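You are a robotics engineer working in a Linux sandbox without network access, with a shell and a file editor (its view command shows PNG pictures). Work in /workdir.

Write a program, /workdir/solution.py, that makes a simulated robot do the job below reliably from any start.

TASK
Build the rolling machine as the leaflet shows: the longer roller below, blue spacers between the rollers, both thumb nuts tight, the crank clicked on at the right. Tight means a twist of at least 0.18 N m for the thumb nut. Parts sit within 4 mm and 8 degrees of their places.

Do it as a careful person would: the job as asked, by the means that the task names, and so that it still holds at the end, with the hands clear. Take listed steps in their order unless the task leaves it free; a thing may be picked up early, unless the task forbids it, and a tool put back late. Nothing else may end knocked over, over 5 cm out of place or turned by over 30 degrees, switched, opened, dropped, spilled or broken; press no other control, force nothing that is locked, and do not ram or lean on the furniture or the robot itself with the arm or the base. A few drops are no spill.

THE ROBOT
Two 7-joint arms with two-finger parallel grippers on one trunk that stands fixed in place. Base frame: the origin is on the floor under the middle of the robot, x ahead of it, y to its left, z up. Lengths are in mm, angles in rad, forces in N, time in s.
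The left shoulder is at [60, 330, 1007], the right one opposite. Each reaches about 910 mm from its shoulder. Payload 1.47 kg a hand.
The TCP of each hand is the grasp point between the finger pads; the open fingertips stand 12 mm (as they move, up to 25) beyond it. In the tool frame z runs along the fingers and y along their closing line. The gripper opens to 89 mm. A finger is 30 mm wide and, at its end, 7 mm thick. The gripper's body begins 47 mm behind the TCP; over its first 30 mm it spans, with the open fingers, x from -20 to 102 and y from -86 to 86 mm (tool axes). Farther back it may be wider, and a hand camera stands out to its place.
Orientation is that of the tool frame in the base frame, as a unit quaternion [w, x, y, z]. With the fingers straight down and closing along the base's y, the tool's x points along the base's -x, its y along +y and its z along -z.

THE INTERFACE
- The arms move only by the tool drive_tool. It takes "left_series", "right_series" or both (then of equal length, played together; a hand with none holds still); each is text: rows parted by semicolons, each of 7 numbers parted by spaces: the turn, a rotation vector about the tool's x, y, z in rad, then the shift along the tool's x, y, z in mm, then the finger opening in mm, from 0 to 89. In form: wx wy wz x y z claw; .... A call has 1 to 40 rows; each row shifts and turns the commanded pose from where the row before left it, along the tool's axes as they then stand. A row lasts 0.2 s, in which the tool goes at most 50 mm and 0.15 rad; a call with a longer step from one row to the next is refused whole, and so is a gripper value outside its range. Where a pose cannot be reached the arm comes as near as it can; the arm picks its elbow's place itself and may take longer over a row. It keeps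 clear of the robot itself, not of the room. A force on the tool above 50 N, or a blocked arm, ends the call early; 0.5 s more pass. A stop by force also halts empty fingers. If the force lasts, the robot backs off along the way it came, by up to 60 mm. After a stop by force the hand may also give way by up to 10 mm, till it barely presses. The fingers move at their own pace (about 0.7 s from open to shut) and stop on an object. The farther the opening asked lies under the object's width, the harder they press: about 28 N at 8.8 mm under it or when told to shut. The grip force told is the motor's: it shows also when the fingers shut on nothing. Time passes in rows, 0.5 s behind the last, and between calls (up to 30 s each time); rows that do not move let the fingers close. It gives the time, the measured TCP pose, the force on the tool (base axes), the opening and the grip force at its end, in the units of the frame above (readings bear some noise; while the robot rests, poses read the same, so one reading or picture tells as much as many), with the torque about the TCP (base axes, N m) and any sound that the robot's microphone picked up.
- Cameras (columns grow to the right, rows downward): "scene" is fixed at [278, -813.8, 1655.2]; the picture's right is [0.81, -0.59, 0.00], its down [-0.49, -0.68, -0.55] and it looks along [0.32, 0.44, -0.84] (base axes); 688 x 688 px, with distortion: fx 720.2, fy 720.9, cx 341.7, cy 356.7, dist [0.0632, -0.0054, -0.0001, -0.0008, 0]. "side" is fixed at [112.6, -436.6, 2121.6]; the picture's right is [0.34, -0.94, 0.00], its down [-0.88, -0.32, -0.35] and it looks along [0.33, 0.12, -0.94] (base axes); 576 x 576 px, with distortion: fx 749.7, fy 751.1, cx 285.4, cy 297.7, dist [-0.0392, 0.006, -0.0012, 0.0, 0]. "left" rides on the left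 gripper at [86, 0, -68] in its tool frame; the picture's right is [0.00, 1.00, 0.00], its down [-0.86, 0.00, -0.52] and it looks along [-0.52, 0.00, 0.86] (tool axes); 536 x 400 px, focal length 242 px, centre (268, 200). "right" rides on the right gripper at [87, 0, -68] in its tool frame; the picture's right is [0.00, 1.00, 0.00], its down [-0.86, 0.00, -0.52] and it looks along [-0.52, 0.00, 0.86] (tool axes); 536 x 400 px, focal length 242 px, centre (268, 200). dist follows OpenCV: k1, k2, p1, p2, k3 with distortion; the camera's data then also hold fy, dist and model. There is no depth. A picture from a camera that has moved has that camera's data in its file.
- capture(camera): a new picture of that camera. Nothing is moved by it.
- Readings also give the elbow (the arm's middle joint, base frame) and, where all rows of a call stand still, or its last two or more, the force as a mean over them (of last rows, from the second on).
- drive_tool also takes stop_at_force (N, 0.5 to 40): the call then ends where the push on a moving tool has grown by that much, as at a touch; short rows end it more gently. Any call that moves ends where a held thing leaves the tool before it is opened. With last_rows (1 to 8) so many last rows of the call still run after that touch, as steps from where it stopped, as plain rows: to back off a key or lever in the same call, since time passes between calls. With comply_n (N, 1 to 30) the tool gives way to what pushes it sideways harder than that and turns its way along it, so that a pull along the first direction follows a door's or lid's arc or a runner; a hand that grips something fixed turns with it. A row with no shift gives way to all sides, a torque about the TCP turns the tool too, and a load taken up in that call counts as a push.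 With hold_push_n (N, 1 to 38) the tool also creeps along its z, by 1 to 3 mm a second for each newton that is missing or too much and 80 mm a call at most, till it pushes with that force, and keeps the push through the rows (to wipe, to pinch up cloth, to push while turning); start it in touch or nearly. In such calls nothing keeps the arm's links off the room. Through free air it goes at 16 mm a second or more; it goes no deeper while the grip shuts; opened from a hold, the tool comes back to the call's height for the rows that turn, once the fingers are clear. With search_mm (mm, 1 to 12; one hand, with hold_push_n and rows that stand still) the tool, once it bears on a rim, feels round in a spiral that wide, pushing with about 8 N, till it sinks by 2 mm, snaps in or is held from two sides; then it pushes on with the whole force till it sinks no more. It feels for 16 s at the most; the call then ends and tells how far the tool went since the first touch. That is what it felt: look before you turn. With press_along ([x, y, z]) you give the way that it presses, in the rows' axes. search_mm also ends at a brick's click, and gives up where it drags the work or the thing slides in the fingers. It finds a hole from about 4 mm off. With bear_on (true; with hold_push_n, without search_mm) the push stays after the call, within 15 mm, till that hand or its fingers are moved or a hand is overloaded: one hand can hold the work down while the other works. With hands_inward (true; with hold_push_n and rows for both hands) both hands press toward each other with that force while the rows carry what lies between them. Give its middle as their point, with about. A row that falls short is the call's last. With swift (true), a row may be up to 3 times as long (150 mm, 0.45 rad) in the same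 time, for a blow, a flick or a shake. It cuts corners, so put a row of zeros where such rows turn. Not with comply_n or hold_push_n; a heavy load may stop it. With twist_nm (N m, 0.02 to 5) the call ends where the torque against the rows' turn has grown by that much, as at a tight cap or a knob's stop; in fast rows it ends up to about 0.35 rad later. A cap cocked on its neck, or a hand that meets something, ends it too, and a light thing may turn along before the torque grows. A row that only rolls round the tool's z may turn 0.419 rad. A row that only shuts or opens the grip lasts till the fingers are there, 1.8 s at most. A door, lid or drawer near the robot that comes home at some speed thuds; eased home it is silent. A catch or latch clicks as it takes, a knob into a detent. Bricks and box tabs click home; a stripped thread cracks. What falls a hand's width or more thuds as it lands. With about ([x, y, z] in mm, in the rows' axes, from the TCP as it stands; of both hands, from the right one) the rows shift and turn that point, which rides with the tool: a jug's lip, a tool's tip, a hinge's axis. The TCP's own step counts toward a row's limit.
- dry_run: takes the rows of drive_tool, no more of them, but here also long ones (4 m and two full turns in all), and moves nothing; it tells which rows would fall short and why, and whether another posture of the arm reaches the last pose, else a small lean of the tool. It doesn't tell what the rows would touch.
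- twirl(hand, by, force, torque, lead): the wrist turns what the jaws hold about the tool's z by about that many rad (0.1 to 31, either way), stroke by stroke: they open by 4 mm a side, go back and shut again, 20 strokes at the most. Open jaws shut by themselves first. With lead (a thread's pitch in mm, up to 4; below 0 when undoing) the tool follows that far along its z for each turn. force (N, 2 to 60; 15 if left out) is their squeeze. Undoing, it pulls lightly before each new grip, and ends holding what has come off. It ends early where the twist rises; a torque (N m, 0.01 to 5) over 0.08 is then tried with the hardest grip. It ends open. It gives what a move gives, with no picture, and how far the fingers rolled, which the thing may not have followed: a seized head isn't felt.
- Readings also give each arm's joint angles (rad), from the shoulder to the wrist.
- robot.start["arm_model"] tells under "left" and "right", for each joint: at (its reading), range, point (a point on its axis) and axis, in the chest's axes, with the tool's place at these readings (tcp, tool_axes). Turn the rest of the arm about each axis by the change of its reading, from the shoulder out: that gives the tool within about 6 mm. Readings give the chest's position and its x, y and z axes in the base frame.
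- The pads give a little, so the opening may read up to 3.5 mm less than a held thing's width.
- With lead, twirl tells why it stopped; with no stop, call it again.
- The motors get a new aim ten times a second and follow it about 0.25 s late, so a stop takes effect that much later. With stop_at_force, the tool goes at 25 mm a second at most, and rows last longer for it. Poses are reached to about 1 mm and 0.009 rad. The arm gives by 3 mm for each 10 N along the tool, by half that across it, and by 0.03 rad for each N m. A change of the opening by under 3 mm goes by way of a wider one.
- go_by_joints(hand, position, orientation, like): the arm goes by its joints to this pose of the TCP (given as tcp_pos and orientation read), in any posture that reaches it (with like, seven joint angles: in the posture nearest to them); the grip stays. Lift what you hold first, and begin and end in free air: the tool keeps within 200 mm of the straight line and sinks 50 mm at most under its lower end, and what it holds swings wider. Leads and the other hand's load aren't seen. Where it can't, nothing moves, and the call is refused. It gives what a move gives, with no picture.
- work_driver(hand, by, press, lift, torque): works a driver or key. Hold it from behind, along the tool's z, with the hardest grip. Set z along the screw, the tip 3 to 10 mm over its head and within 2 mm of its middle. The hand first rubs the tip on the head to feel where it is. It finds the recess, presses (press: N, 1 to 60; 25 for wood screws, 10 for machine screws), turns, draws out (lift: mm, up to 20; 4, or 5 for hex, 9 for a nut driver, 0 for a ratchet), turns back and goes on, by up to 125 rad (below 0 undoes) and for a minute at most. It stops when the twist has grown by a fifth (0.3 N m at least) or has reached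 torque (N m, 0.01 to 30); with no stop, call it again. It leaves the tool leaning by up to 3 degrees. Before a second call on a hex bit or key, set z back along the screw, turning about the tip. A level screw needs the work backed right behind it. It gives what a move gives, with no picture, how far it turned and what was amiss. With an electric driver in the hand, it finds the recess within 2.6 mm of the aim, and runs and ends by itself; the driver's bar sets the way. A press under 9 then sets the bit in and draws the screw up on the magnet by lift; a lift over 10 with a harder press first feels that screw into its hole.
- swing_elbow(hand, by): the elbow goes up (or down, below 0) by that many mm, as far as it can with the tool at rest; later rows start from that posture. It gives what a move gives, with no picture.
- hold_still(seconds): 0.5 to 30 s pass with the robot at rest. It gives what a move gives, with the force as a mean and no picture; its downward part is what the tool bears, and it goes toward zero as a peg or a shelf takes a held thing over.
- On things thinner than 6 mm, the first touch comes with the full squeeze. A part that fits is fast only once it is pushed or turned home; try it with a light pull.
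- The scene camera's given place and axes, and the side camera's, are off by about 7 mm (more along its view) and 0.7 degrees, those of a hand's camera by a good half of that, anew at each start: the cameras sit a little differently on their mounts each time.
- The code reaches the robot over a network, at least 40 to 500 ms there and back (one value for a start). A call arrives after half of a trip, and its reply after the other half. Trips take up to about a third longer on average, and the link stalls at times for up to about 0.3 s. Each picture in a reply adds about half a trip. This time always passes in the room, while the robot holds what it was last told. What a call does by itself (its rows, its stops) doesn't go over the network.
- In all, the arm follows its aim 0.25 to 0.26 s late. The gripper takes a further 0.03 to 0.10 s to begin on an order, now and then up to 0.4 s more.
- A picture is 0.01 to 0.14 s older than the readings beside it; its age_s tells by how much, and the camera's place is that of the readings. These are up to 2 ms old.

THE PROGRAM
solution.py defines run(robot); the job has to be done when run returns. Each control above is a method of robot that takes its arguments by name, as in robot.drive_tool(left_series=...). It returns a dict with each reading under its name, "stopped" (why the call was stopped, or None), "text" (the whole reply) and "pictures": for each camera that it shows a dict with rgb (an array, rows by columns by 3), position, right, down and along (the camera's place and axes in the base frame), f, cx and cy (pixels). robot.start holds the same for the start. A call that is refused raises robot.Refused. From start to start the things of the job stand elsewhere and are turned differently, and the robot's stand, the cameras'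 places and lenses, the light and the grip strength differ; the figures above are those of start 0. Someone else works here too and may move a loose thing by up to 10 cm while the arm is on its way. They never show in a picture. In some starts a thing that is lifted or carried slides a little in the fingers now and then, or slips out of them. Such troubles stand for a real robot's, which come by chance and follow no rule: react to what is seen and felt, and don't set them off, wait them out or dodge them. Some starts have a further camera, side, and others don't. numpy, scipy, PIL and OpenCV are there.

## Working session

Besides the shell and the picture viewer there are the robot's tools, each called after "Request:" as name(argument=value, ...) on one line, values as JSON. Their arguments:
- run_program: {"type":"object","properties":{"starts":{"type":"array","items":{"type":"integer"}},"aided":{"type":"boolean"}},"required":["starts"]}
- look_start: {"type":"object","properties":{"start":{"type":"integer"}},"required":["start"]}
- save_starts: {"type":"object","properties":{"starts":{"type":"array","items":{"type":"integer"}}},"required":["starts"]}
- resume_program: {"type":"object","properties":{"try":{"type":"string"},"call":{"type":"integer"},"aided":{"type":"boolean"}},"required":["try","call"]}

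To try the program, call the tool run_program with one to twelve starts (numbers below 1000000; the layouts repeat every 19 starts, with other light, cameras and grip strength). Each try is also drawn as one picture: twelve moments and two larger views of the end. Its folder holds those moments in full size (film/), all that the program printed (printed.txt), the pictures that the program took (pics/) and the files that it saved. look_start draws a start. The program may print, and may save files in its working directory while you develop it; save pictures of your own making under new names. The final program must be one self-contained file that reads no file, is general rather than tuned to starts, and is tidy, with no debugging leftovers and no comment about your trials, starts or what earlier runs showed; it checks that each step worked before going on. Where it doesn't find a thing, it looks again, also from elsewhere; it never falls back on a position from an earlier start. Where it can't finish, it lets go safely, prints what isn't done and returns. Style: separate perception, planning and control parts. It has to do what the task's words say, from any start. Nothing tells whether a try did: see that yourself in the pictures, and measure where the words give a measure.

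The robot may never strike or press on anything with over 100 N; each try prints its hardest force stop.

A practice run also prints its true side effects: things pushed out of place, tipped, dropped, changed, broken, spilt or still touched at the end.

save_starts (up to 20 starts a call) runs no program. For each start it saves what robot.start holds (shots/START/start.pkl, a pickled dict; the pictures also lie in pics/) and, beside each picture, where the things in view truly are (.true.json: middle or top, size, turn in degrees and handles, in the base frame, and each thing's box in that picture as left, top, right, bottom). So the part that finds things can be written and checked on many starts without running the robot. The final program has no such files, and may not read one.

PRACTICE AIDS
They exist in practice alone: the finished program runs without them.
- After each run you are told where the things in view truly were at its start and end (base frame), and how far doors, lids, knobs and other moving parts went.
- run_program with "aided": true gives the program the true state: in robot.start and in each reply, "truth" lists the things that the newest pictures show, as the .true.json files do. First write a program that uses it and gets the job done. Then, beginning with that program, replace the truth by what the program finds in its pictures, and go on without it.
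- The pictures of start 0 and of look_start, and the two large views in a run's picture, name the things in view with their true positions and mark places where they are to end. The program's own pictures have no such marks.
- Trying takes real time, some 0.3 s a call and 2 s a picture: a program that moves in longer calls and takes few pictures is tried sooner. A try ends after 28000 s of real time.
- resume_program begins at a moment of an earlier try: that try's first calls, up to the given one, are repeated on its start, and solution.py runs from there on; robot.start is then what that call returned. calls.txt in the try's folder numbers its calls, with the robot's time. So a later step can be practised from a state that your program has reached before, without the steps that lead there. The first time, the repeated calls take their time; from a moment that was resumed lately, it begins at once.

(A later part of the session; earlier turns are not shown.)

Request:
run_program(starts=[7,10,15,16,17,18], aided=true)

```text
start 7: the program ran to its end; ended at 916 s after 365 calls; force stops 0; side effects: none; picture: runs/013_start7/film.png
truly, at the start (base frame, mm): drive roller middle [427.0, 15.0, 762.0], turned 164.0 degrees; plain roller middle [497.0, 5.0, 762.0], turned 164.0 degrees; bridge plate middle [573.0, -16.0, 764.0], turned -106.0 degrees; feed plate middle [664.0, -41.0, 768.0], turned -106.0 degrees; gap spacer middle [458.0, -388.0, 747.0], turned -127.0 degrees; pressure block middle [671.0, -408.0, 749.0], turned 71.0 degrees; gap spacer middle [354.0, -466.0, 747.0], turned 26.0 degrees; pressure block middle [538.0, -468.0, 749.0], turned 120.0 degrees; crank middle [600.0, -540.0, 761.0], turned -114.0 degrees; thumb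 nut middle [339.0, -554.0, 747.0], turned -68.0 degrees; thumb nut middle [514.0, -418.0, 747.0], turned -114.0 degrees; parts rack middle [556.0, -11.0, 750.0], turned -106.0 degrees; chimney middle [505.0, 198.0, 771.0], turned -90.0 degrees
truly, at the end (base frame, mm): drive roller middle [560.0, -258.0, 810.0], turned -180.0 degrees; plain roller middle [560.0, -250.0, 840.0], turned -180.0 degrees; bridge plate middle [560.0, -249.0, 871.0], turned -90.0 degrees; feed plate middle [506.0, -250.0, 826.0], turned -90.0 degrees; gap spacer middle [560.0, -333.0, 825.0], turned -90.0 degrees; pressure block middle [560.0, -333.0, 856.0], turned 90.0 degrees; gap spacer middle [560.0, -167.0, 825.0], turned 90.0 degrees; pressure block middle [560.0, -167.0, 856.0], turned 91.0 degrees; crank middle [560.0, -367.0, 789.0], turned -180.0 degrees; thumb nut middle [579.0, -167.0, 882.0], turned -37.0 degrees; thumb nut middle [541.0, -333.0, 882.0], turned -64.0 degrees; roof spot middle [360.0, 325.0, 746.0], turned -90.0 degrees; roof spot middle [360.0, 265.0, 746.0], turned -90.0 degrees; roof spot middle [420.0, 325.0, 746.0], turned -90.0 degrees; roof spot middle [420.0, 265.0, 746.0], turned -90.0 degrees; roof spot middle [360.0, 205.0, 746.0], turned -90.0 degrees
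The machine is built.

start 10: the program ran to its end; ended at 875 s after 325 calls; force stops 0; side effects: none; picture: runs/013_start10/film.png
truly, at the start (base frame, mm): drive roller middle [363.0, -144.0, 762.0], turned -172.0 degrees; plain roller middle [431.0, -124.0, 762.0], turned -172.0 degrees; bridge plate middle [509.0, -113.0, 764.0], turned -82.0 degrees; feed plate middle [603.0, -100.0, 768.0], turned -82.0 degrees; gap spacer middle [383.0, -487.0, 747.0], turned -63.0 degrees; pressure block middle [351.0, -300.0, 749.0], turned -158.0 degrees; gap spacer middle [465.0, -652.0, 747.0], turned -112.0 degrees; pressure block middle [422.0, -287.0, 749.0], turned -71.0 degrees; crank middle [734.0, -583.0, 761.0], turned -16.0 degrees; thumb nut middle [469.0, -597.0, 747.0], turned -87.0 degrees; thumb nut middle [479.0, -529.0, 747.0], turned -94.0 degrees; parts rack middle [492.0, -116.0, 750.0], turned -82.0 degrees; chimney middle [505.0, 98.0, 771.0], turned -90.0 degrees; roof spot middle [420.0, 105.0, 746.0], turned -90.0 degrees; window panel middle [515.0, 129.0, 767.0], turned -90.0 degrees; picket fence middle [585.0, 116.0, 772.0], turned -90.0 degrees
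truly, at the end (base frame, mm): drive roller middle [560.0, -358.0, 810.0], turned 180.0 degrees; plain roller middle [559.0, -350.0, 840.0], turned 0.0 degrees; bridge plate middle [560.0, -350.0, 871.0], turned 90.0 degrees; feed plate middle [507.0, -349.0, 826.0], turned -90.0 degrees; gap spacer middle [560.0, -267.0, 825.0], turned -90.0 degrees; pressure block middle [560.0, -267.0, 856.0], turned -89.0 degrees; gap spacer middle [560.0, -433.0, 825.0], turned -90.0 degrees; pressure block middle [560.0, -433.0, 856.0], turned 90.0 degrees; crank middle [560.0, -467.0, 789.0], turned 179.0 degrees; thumb nut middle [541.0, -433.0, 882.0], turned -85.0 degrees; thumb nut middle [579.0, -267.0, 882.0], turned -97.0 degrees; roof spot middle [360.0, 225.0, 746.0], turned -90.0 degrees; roof spot middle [420.0, 225.0, 746.0], turned -90.0 degrees; door panel middle [515.0, 229.0, 776.0], turned -90.0 degrees; roof spot middle [360.0, 165.0, 746.0], turned -90.0 degrees; roof spot middle [420.0, 165.0, 746.0], turned -90.0 degrees
The machine is built.

start 15: the program ran to its end; ended at 860 s after 348 calls; force stops 0; side effects: none; picture: runs/013_start15/film.png
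truly, at the start (base frame, mm): drive roller middle [426.0, -85.0, 762.0], turned -161.0 degrees; plain roller middle [489.0, -54.0, 762.0], turned -161.0 degrees; bridge plate middle [564.0, -28.0, 764.0], turned -71.0 degrees; feed plate middle [654.0, 2.0, 768.0], turned -71.0 degrees; gap spacer middle [392.0, -417.0, 747.0], turned -93.0 degrees; pressure block middle [515.0, -367.0, 749.0], turned -52.0 degrees; gap spacer middle [459.0, -567.0, 747.0], turned -128.0 degrees; pressure block middle [544.0, -502.0, 749.0], turned -140.0 degrees; crank middle [619.0, -507.0, 761.0], turned -87.0 degrees; thumb nut middle [491.0, -446.0, 747.0], turned -76.0 degrees; thumb nut middle [605.0, -584.0, 747.0], turned -167.0 degrees; parts rack middle [547.0, -34.0, 750.0], turned -71.0 degrees; roof spot middle [410.0, 205.0, 746.0], turned -90.0 degrees; chimney middle [555.0, 198.0, 771.0], turned -90.0 degrees; roof spot middle [470.0, 205.0, 746.0], turned -90.0 degrees
truly, at the end (base frame, mm): drive roller middle [610.0, -258.0, 810.0], turned 180.0 degrees; plain roller middle [610.0, -249.0, 840.0], turned 180.0 degrees; bridge plate middle [610.0, -249.0, 871.0], turned -90.0 degrees; feed plate middle [557.0, -251.0, 826.0], turned -90.0 degrees; gap spacer middle [610.0, -333.0, 825.0], turned -90.0 degrees; pressure block middle [610.0, -167.0, 857.0], turned 90.0 degrees; gap spacer middle [610.0, -167.0, 825.0], turned -90.0 degrees; pressure block middle [610.0, -333.0, 857.0], turned -90.0 degrees; crank middle [609.0, -367.0, 789.0], turned 0.0 degrees; thumb nut middle [591.0, -333.0, 882.0], turned -77.0 degrees; thumb nut middle [629.0, -167.0, 882.0], turned -104.0 degrees; roof spot middle [410.0, 325.0, 746.0], turned -90.0 degrees;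 roof spot middle [410.0, 265.0, 746.0], turned -90.0 degrees; roof spot middle [410.0, 205.0, 746.0], turned -90.0 degrees; roof spot middle [470.0, 325.0, 746.0], turned -90.0 degrees; roof spot middle [470.0, 265.0, 746.0], turned -90.0 degrees
The machine is built.

start 16: the program ran to its end; ended at 441 s after 190 calls; force stops 0; side effects: none; picture: runs/013_start16/film.png
truly, at the start (base frame, mm): drive roller middle [372.0, -47.0, 762.0], turned 173.0 degrees; plain roller middle [443.0, -46.0, 762.0], turned 173.0 degrees; bridge plate middle [522.0, -56.0, 764.0], turned -97.0 degrees; feed plate middle [616.0, -67.0, 768.0], turned -97.0 degrees; gap spacer middle [377.0, -381.0, 747.0], turned -26.0 degrees; pressure block middle [341.0, -321.0, 749.0], turned 171.0 degrees; gap spacer middle [449.0, -415.0, 747.0], turned -71.0 degrees; pressure block middle [425.0, -485.0, 749.0], turned -7.0 degrees; crank middle [553.0, -428.0, 761.0], turned -88.0 degrees; thumb nut middle [335.0, -557.0, 747.0], turned -86.0 degrees; thumb nut middle [382.0, -443.0, 747.0], turned -67.0 degrees; parts rack middle [504.0, -54.0, 750.0], turned -97.0 degrees; chimney middle [455.0, 198.0, 771.0], turned -90.0 degrees; roof spot middle [370.0, 205.0, 746.0], turned -90.0 degrees; roof spot middle [310.0, 205.0, 746.0], turned -90.0 degrees; window panel middle [465.0, 229.0, 767.0], turned -90.0 degrees
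truly, at the end (base frame, mm): drive roller middle [510.0, -261.0, 810.0], turned 180.0 degrees; plain roller middle [444.0, -46.0, 762.0], turned 173.0 degrees; bridge plate middle [522.0, -56.0, 764.0], turned -97.0 degrees; feed plate middle [617.0, -67.0, 768.0], turned -97.0 degrees; gap spacer middle [417.0, -432.0, 747.0], turned -21.0 degrees; pressure block middle [341.0, -321.0, 749.0], turned 171.0 degrees; gap spacer middle [510.0, -167.0, 825.0], turned -90.0 degrees; pressure block middle [425.0, -485.0, 749.0], turned -7.0 degrees; crank middle [553.0, -428.0, 761.0], turned -88.0 degrees; thumb nut middle [335.0, -557.0, 747.0], turned -86.0 degrees; thumb nut middle [382.0, -443.0, 747.0], turned -67.0 degrees; door panel middle [465.0, 329.0, 776.0], turned -90.0 degrees; roof spot middle [310.0, 325.0, 746.0], turned -90.0 degrees; roof spot middle [310.0, 265.0, 746.0], turned -90.0 degrees; roof spot middle [370.0, 325.0, 746.0], turned -90.0 degrees; roof spot middle [370.0, 265.0, 746.0], turned -90.0 degrees
The right spacer: none is known that can be taken.
The right spacer: none is known that can be taken.
The right spacer: none is known that can be taken.
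The right spacer: none is known that can be taken.
The right spacer: none is known that can be taken.
The right spacer: none is known that can be taken.
The right spacer: none is known that can be taken.
The right spacer: none is known that can be taken.
Stopped: the right spacer can't be fitted.
Not done: right spacer, plain roller, left pressure block, right pressure block, bridge plate, left thumb nut, right thumb nut, feed plate, crank.

start 17: the program ran to its end; ended at 1968 s after 675 calls; force stops 0; side effects: none; picture: runs/013_start17/film.png
truly, at the start (base frame, mm): drive roller middle [411.0, -63.0, 762.0], turned 170.0 degrees; plain roller middle [482.0, -65.0, 762.0], turned 170.0 degrees; bridge plate middle [560.0, -78.0, 764.0], turned -100.0 degrees; feed plate middle [653.0, -94.0, 768.0], turned -100.0 degrees; gap spacer middle [476.0, -397.0, 747.0], turned -5.0 degrees; pressure block middle [407.0, -356.0, 749.0], turned -142.0 degrees; gap spacer middle [541.0, -502.0, 747.0], turned -53.0 degrees; pressure block middle [711.0, -240.0, 749.0], turned -141.0 degrees; crank middle [739.0, -508.0, 761.0], turned -90.0 degrees; thumb nut middle [538.0, -551.0, 747.0], turned -20.0 degrees; thumb nut middle [427.0, -581.0, 747.0], turned -119.0 degrees; parts rack middle [542.0, -75.0, 750.0], turned -100.0 degrees; roof spot middle [410.0, 155.0, 746.0], turned -90.0 degrees; chimney middle [555.0, 148.0, 771.0], turned -90.0 degrees; roof spot middle [470.0, 155.0, 746.0], turned -90.0 degrees; window panel middle [565.0, 179.0, 767.0], turned -90.0 degrees
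truly, at the end (base frame, mm): drive roller middle [610.0, -308.0, 810.0], turned 180.0 degrees; plain roller middle [611.0, -301.0, 840.0], turned 180.0 degrees; bridge plate middle [611.0, -301.0, 871.0], turned -90.0 degrees; feed plate middle [557.0, -299.0, 826.0], turned -90.0 degrees; gap spacer middle [610.0, -217.0, 825.0], turned 90.0 degrees; pressure block middle [610.0, -217.0, 856.0], turned -90.0 degrees; gap spacer middle [610.0, -383.0, 825.0], turned -92.0 degrees; pressure block middle [610.0, -383.0, 856.0], turned -89.0 degrees; crank middle [589.0, -556.0, 761.0], turned -28.0 degrees; thumb nut middle [591.0, -383.0, 882.0], turned -19.0 degrees; thumb nut middle [629.0, -217.0, 882.0], turned -119.0 degrees; roof spot middle [410.0, 275.0, 746.0], turned -90.0 degrees; roof spot middle [410.0, 215.0, 746.0], turned -90.0 degrees; roof spot middle [470.0, 275.0, 746.0], turned -90.0 degrees; roof spot middle [470.0, 215.0, 746.0], turned -90.0 degrees; roof spot middle [410.0, 155.0, 746.0], turned -90.0 degrees
The left thumb nut: the fingers missed it.
The crank: it slipped out of the fingers.
The crank: it doesn't lie so that it can be taken.
The crank: it doesn't lie so that it can be taken.
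The crank: none is known that can be taken.
The crank: none is known that can be taken.
The crank: it doesn't lie so that it can be taken.
The crank: it doesn't lie so that it can be taken.
The crank: it doesn't lie so that it can be taken.
Stopped: the crank can't be fitted.
Not done: crank.

start 18: the program ran to its end; ended at 1003 s after 363 calls; force stops 0; side effects: none; picture: runs/013_start18/film.png
truly, at the start (base frame, mm): drive roller middle [430.0, -16.0, 762.0], turned 164.0 degrees; plain roller middle [500.0, -26.0, 762.0], turned 164.0 degrees; bridge plate middle [576.0, -47.0, 764.0], turned -106.0 degrees; feed plate middle [668.0, -72.0, 768.0], turned -106.0 degrees; gap spacer middle [358.0, -319.0, 747.0], turned -125.0 degrees; pressure block middle [699.0, -563.0, 749.0], turned -5.0 degrees; gap spacer middle [438.0, -376.0, 747.0], turned -41.0 degrees; pressure block middle [607.0, -504.0, 749.0], turned 71.0 degrees; crank middle [639.0, -432.0, 761.0], turned -162.0 degrees; thumb nut middle [410.0, -464.0, 747.0], turned -83.0 degrees; thumb nut middle [502.0, -527.0, 747.0], turned -54.0 degrees; parts rack middle [559.0, -42.0, 750.0], turned -106.0 degrees; chimney middle [505.0, 198.0, 771.0], turned -90.0 degrees; roof spot middle [420.0, 205.0, 746.0], turned -90.0 degrees; roof spot middle [360.0, 205.0, 746.0], turned -90.0 degrees; window panel middle [515.0, 229.0, 767.0], turned -90.0 degrees
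truly, at the end (base frame, mm): drive roller middle [560.0, -258.0, 810.0], turned 180.0 degrees; plain roller middle [561.0, -249.0, 840.0], turned -180.0 degrees; bridge plate middle [559.0, -250.0, 871.0], turned -90.0 degrees; feed plate middle [507.0, -249.0, 826.0], turned -90.0 degrees; gap spacer middle [560.0, -167.0, 825.0], turned -90.0 degrees; pressure block middle [560.0, -167.0, 856.0], turned 90.0 degrees; gap spacer middle [560.0, -333.0, 825.0], turned 90.0 degrees; pressure block middle [560.0, -333.0, 856.0], turned 90.0 degrees; crank middle [559.0, -367.0, 789.0], turned 1.0 degrees; thumb nut middle [579.0, -167.0, 882.0], turned -49.0 degrees; thumb nut middle [541.0, -333.0, 882.0], turned 158.0 degrees; roof spot middle [360.0, 325.0, 746.0], turned -90.0 degrees; roof spot middle [360.0, 265.0, 746.0], turned -90.0 degrees; roof spot middle [420.0, 325.0, 746.0], turned -90.0 degrees; roof spot middle [420.0, 265.0, 746.0], turned -90.0 degrees; roof spot middle [360.0, 205.0, 746.0], turned -90.0 degrees
The right thumb nut: none is known that can be taken.
The machine is built.
```

```bash
cd /workdir && grep -vE "^ +#|SHOW" runs/013_start16/log.txt | cut -c1-260 | tail -22; echo; grep -vE "^ +#|SHOW" runs/013_start17/log.txt | cut -c1-230 | sed -n '/STEP (thumb nut 1/,$p' | head -120
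```

```text
  in hand 23 0.96 <[0.3 0.2 0.3] [-0.1 -0.1  0.2]> 0.47 0.91 <[-1.1  0.2  1.8] [-0.1 -0.9  0.2]> 0.37
  frame 0.94 377 <[-0.  -0.6 -0.3] [ 0.   0.  -0.1]>
  above <[ 0.5  0.9 -1. ] [ 0.  -0.3  0.2]>
  pushed 5.75 of 7.00
  presence spacer 1 0.91
MARK 87
STEP (spacer -1)
MISHAP spacer -1 none is known that can be taken
survey ((spacer <[ 418.  -432.1  739.8] [ 0.   0.  68.4]> 0.80))
MISHAP spacer -1 none is known that can be taken
survey ((spacer <[ 417.8 -431.9  739.6] [ 0.   0.  68.8]> 0.82))
MISHAP spacer -1 none is known that can be taken
survey ((spacer <[ 417.9 -432.4  739.9] [ 0.   0.  68.2]> 0.86))
MISHAP spacer -1 none is known that can be taken
survey ((spacer <[ 417.9 -432.1  739.9] [ 0.   0.  69.4]> 0.81))
MISHAP spacer -1 none is known that can be taken
survey ((spacer <[ 418.1 -432.1  739.9] [ 0.   0.  68.1]> 0.84))
MISHAP spacer -1 none is known that can be taken
survey ((spacer <[ 418.1 -431.8  739.8] [ 0.   0.  67.3]> 0.88))
MISHAP spacer -1 none is known that can be taken
survey ((spacer <[ 417.7 -432.2  739.9] [ 0.   0.  67.8]> 0.86))
MISHAP spacer -1 none is known that can be taken

STEP (thumb nut 1)
  plan <[ 428.5 -581.7  740.6] [0. 0. 0.]> <[ 428.5 -581.7  768.4] [173.9 -46.6   0. ]> 27.50
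  seen thumb nut 0.68 0.97 <[0.6 0.  0.2] [0. 0. 0.]>
  seen thumb nut 0.64 0.96 <[ 0.3 -0.5  0.4] [0. 0. 0.]>
MISHAP thumb nut 1 the fingers missed it
survey ((thumb nut <[ 489.6 -641.2  740.7] [0. 0. 0.]> 0.72) (thumb nut <[ 539.5 -550.3  741.2] [0. 0. 0.]> 0.61))
  plan <[ 489.6 -641.2  740.7] [0. 0. 0.]> <[ 489.6 -641.2  768.5] [173.9 -46.6   0. ]> 27.50
  seen thumb nut 0.60 0.96 <[ 0.8 -0.1  0.2] [0. 0. 0.]>
  seen thumb nut 0.50 0.96 <[ 0.2 -0.3  0.3] [0. 0. 0.]>
  gripped 28.10 <[-0.5 -0.5 -0.2] [-0.1 -0.1 -0.1]>
  in hand 49 0.90 <[-0.   1.2 -0.1] [ 0.3  0.2 -0. ]> 0.13 0.92 <[ 0.5  1.2 -0.6] [0.3 0.6 0. ]> 0.14
  frame 0.98 185 <[-0.1 -0.1 -0.3] [ 0.  0. -0.]>
  above <[ 0.2 -0.4 -0.2] [ 0.  -0.3 -0.1]>
  pushed 8.26
  tight at 2.48
  presence thumb nut 1 0.88
MARK 278
STEP (thumb nut -1)
  plan <[ 539.5 -550.3  741.2] [0. 0. 0.]> <[ 539.5 -550.3  769. ] [173.9 -46.6   0. ]> 27.50
  seen thumb nut 0.59 0.95 <[ 0.8 -1.1  0.2] [0. 0. 0.]>
  seen thumb nut 0.53 0.95 <[ 0.2 -0.5  0.5] [0. 0. 0.]>
  gripped 27.60 <[-0.4  0.5  0.3] [ 0.3 -0.2  0.3]>
  in hand 47 0.81 <[0.2 0.2 0.1] [0.1 0.7 0. ]> 0.14 0.74 <[ 0.9  0.2 -0.3] [ 0.1  2.6 -0. ]> 0.13
  frame 0.98 179 <[ 0.1  0.2 -0.3] [0. 0. 0.]>
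  above <[ 0.  -0.2  0.6] [ 0.1 -0.  -0.3]>
  pushed 2.26
  searched 7.86
  tight at 1.39
  presence thumb nut -1 0.90
MARK 306
STEP (feed plate 0)
  plan <[656.8 -95.3 760. ] [  0.    0.  170.2]> <[667.8 -29.8 792.4] [177.8 -15.3  15.6]> 6
  seen feed plate 0.79 0.99 <[ 0.3  0.  -0.4] [0.  0.  0.1]>
  seen feed plate 0.77 0.99 <[ 0.2  0.  -0.5] [0.  0.  0.2]>
  gripped 6.00 <[-0.3  0.5 -0. ] [-0.  -0.  -0.1]>
  in hand 260 0.97 <[ 0.8 -0.6 -0.3] [0.5 0.1 0.2]> 0.43 0.97 <[ 1.  -0.5 -0.5] [0.6 0.5 0.3]> 0.41
  frame 1.00 131 <[-0.1 -0.3 -0.1] [ 0.  0. -0.]>
  above <[-0.2 -0.3  0.1] [-0.2 -0.2  0.1]>
  pushed 21.39 of 22.00
  presence feed plate 1 0.98
  presence feed plate -1 0.97
MARK 333
STEP (crank 0)
  plan <[ 739.5 -487.3  740.2] [  0.    0.  -89.1]> <[ 739.5 -487.3  767.2] [ 128.3 -126.3    0. ]> 22 <[ 573.2 -540.1  740.4] [  0.    0.  -29.1]> <[ 573.2 -540.1  740.4] [  0.    0.  -29.1]>
  seen crank 0.59 0.90 <[0.9 0.6 0.1] [ 0.   0.  -1.5]>
  seen crank 0.58 0.88 <[-0.1 -0.2  0.4] [0. 0. 0.]>
  gripped 21.60 <[-0.3  0.3  0.8] [-0.2 -0.1 -0.1]>
MISHAP crank 0 it slipped out of the fingers
survey ((crank <[ 653.  -425.1  751.6] [-64.4  73.8 -69.1]> 0.64))
  plan <[ 653.  -425.1  751.6] [-64.4  73.8 -69.1]> <[ 678.  -471.8  767.5] [179.9  -5.9  -0. ]> 16 <[ 595.8 -578.9  751.5] [-83.9 -41.1  46.9]> <[ 595.8 -578.9  751.5] [-83.9 -41.1  46.9]>
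  seen crank 0.37 0.83 <[ 0.9  0.1 -0.9] [-0.1 -0.8 -0. ]>
  seen crank 0.35 0.77 <[-0.7 -0.1  0. ] [ 0.   0.2 -0. ]>
  gripped 18.00 <[ 0.  -0.5 -0.1] [ 0.1  0.1 -0.1]>
  laid 25.08
  plan <[ 595.8 -578.9  751.5] [-83.9 -41.1  46.9]> <[ 588.5 -519.9  769.4] [141.  -42.8  73.4]> 16 <[ 570.4 -543.4  743. ] [-14.4   4.9 -29.6]> <[ 573.3 -540.9  740.4] [  0.   -0.  -29.8]>
  seen crank 0.57 0.92 <[ 1.  -0.  -1.5] [ 0.1  1.  -0. ]>
  seen crank 0.52 0.92 <[ 0.2  0.2 -0.3] [-0.  -0.3  0. ]>
  gripped 18.10 <[ 0.3 -0.3  0.3] [0.3 0.1 0.1]>
  laid 26.48
  plan <[ 573.3 -540.9  740.4] [  0.   -0.  -29.8]> <[ 566.  -536.7  771.3] [151.4 -40.2  62.7]> 22
  seen crank 0.58 0.91 <[ 1.1 -6.5 -0.2] [-0.  -0.   3.9]>
  seen crank 0.57 0.93 <[46.1 -0.9  0.4] [  0.    0.  177.1]>
  plan <[ 612.2 -568.   740.7] [  0.    0.  151.2]> <[ 612.2 -568.   767.6] [174.3 -44.8   0. ]> 22 <[ 592.4 -571.   740.4] [ 0.   0.  91.2]> <[ 592.4 -571.   740.4] [ 0.   0.  91.2]>
  seen crank 0.37 0.74 <[38.   0.9  0. ] [  -0.    -0.  -177.8]>
  plan <[ 578.4 -550.5  740.7] [  0.    0.  -26.6]> <[ 570.9 -546.7  771.5] [153.3 -36.3  63.5]> 22
  seen crank 0.71 0.92 <[38.5 -0.2  0.1] [  0.    0.  178.1]>
  plan <[ 612.8 -567.9  740.8] [  0.    0.  151.5]> <[ 612.8 -567.9  767.8] [174.4 -44.4   0. ]> 22 <[ 592.5 -571.   740.4] [ 0.   0.  91.5]> <[ 592.5 -571.   740.4] [ 0.   0.  91.5]>
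  seen crank 0.32 0.71 <[37.2  1.3 -0. ] [  -0.    -0.  -178.4]>
  plan <[ 579.5 -551.2  740.8] [  0.    0.  -26.9]> <[ 572.  -547.4  771.6] [153.1 -36.7  63.4]> 22
  seen crank 0.70 0.92 <[37.1  0.2 -0.1] [  0.    0.  178.4]>
  plan <[ 612.7 -567.8  740.7] [  0.    0.  151.5]> <[ 612.7 -567.8  767.7] [174.5 -44.3   0. ]> 22 <[ 592.5 -571.   740.4] [ 0.   0.  91.5]> <[ 592.5 -571.   740.4] [ 0.   0.  91.5]>
  seen crank 0.34 0.72 <[37.6  1.1 -0. ] [  -0.    -0.  -178.4]>
MISHAP crank 0 it doesn't lie so that it can be taken
survey ((crank <[ 571.7 -546.1  740.1] [  0.    0.  -27.9]> 0.65))
  plan <[ 571.7 -546.1  740.1] [  0.    0.  -27.9]> <[ 564.2 -542.2  771. ] [152.5 -37.9  63.2]> 22
  seen crank 0.55 0.93 <[ 0.8 -0.3 -0.3] [0.  0.  1.2]>
  seen crank 0.60 0.93 <[45.6 -0.7  0.4] [  0.    0.  178.6]>
  plan <[ 612.7 -567.9  740.2] [  0.    0.  151.9]> <[ 612.7 -567.9  767.2] [174.6 -43.7   0. ]> 22 <[ 592.7 -571.   740.4] [ 0.   0.  91.9]> <[ 592.7 -571.   740.4] [ 0.   0.  91.9]>
  seen crank 0.36 0.74 <[39.   0.8  0.1] [  -0.    -0.  -178.4]>
  plan <[ 577.9 -550.2  740.3] [  0.    0.  -26.6]> <[ 570.3 -546.4  771.1] [153.4 -36.2  63.5]> 22
  seen crank 0.66 0.93 <[38.8 -0.4  0.2] [  0.    0.  178.3]>
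  plan <[ 612.4 -567.9  740.5] [  0.    0.  151.8]> <[ 612.4 -567.9  767.4] [174.6 -43.9   0. ]> 22 <[ 592.6 -571.   740.4] [ 0.   0.  91.8]> <[ 592.6 -571.   740.4] [ 0.   0.  91.8]>
  seen crank 0.27 0.69 <[35.5  0.8 -0. ] [  -0.    -0.  -178.9]>
  plan <[ 580.7 -551.8  740.4] [  0.    0.  -27.1]> <[ 573.2 -548.   771.3] [153.  -36.9  63.4]> 22
  seen crank 0.70 0.92 <[35.7  0.1 -0.2] [  0.   0. 179.]>
  plan <[ 612.6 -568.   740.3] [  0.    0.  151.9]> <[ 612.6 -568.   767.2] [174.6 -43.7   0. ]> 22 <[ 592.7 -571.   740.4] [ 0.   0.  91.9]> <[ 592.7 -571.   740.4] [ 0.   0.  91.9]>
  seen crank 0.27 0.68 <[36.1  1.   0. ] [  -0.    -0.  -178.6]>
  plan <[ 580.3 -551.9  740.3] [  0.    0.  -26.7]> <[ 572.7 -548.1  771.1] [153.3 -36.4  63.5]> 22
  seen crank 0.71 0.92 <[36.3  0.4 -0.1] [  0.    0.  178.9]>
  plan <[ 612.9 -567.9  740.2] [  0.    0.  152.2]> <[ 612.9 -567.9  767.2] [174.7 -43.3   0. ]> 22 <[ 592.8 -571.   740.4] [ 0.   0.  92.2]> <[ 592.8 -571.   740.4] [ 0.   0.  92.2]>
  seen crank 0.30 0.71 <[37.8  0.7  0.1] [  -0.    -0.  -178.9]>
MISHAP crank 0 it doesn't lie so that it can be taken
survey ((crank <[ 571.8 -546.3  740.2] [  0.    0.  -27.5]> 0.60))
  plan <[ 571.8 -546.3  740.2] [  0.    0.  -27.5]> <[ 564.3 -542.4  771.1] [152.8 -37.3  63.3]> 22
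  seen crank 0.62 0.92 <[ 0.2 -0.6 -0.3] [0.  0.  1.6]>
  seen crank 0.60 0.93 <[45.6 -1.   0.3] [  0.    0.  177.5]>
  plan <[ 612.3 -567.7  740.3] [  0.    0.  151.7]> <[ 612.3 -567.7  767.3] [174.5 -44.1   0. ]> 22 <[ 592.6 -571.   740.4] [ 0.   0.  91.7]> <[ 592.6 -571.   740.4] [ 0.   0.  91.7]>
  seen crank 0.33 0.74 <[38.   1.1  0. ] [  -0.    -0.  -178.5]>
  plan <[ 578.4 -550.7  740.3] [  0.    0.  -26.8]> <[ 570.8 -546.9  771.2] [153.2 -36.5  63.5]> 22
  seen crank 0.70 0.92 <[38.5  0.1  0.1] [  0.    0.  178.6]>
  plan <[ 612.8 -567.9  740.4] [  0.    0.  151.8]> <[ 612.8 -567.9  767.4] [174.6 -43.8   0. ]> 22 <[ 592.6 -571.   740.4] [ 0.   0.  91.8]> <[ 592.6 -571.   740.4] [ 0.   0.  91.8]>
  seen crank 0.22 0.67 <[34.2  1.  -0. ] [  -0.    -0.  -178.6]>
MISHAP crank 0 none is known that can be taken
survey ((crank <[ 571.8 -545.8  740.2] [  0.   0. -28.]> 0.63))
  plan <[ 571.8 -545.8  740.2] [  0.   0. -28.]> <[ 564.3 -541.8  771.1] [152.5 -38.1  63.2]> 22
  seen crank 0.55 0.93 <[ 1.3 -0.6 -0.3] [0.  0.  1.2]>
  seen crank 0.65 0.93 <[45.1 -0.9  0.5] [  0.    0.  178.3]>
  plan <[ 612.4 -568.1  740.4] [  0.    0.  151.4]> <[ 612.4 -568.1  767.4] [174.4 -44.5   0. ]> 22 <[ 592.5 -571.   740.4] [ 0.   0.  91.4]> <[ 592.5 -571.   740.4] [ 0.   0.  91.4]>
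  seen crank 0.27 0.70 <[36.   1.1  0. ] [  -0.    -0.  -178.1]>
  plan <[ 580.3 -551.8  740.5] [  0.    0.  -26.7]> <[ 572.7 -548.   771.3] [153.3 -36.4  63.5]> 22
  seen crank 0.70 0.92 <[36.3 -0.  -0.2] [  0.    0.  178.1]>
  plan <[ 612.7 -568.1  740.2] [  0.    0.  151.5]> <[ 612.7 -568.1  767.2] [174.4 -44.4   0. ]> 22 <[ 592.5 -571.   740.4] [ 0.   0.  91.5]> <[ 592.5 -571.   740.4] [ 0.   0.  91.5]>
  seen crank 0.38 0.75 <[40.   0.9  0.1] [  -0.    -0.  -178.4]>
  plan <[ 577.1 -549.8  740.4] [  0.    0.  -26.9]> <[ 569.6 -546.   771.2] [153.2 -36.7  63.4]> 22
  seen crank 0.70 0.92 <[39.9  0.5  0.2] [  0.    0.  179.5]>
  plan <[ 612.9 -567.5  740.5] [  0.    0.  152.6]> <[ 612.9 -567.5  767.5] [174.9 -42.6   0. ]> 22 <[ 593.  -571.   740.4] [ 0.   0.  92.6]> <[ 593.  -571.   740.4] [ 0.   0.  92.6]>
  seen crank 0.19 0.60 <[28.3  1.6  0. ] [  -0.    -0.  -178.9]>
MISHAP crank 0 none is known that can be taken
survey ((crank <[ 571.7 -546.4  740.2] [  0.    0.  -27.5]> 0.61))
  plan <[ 571.7 -546.4  740.2] [  0.    0.  -27.5]> <[ 564.2 -542.5  771. ] [152.8 -37.4  63.3]> 22
```

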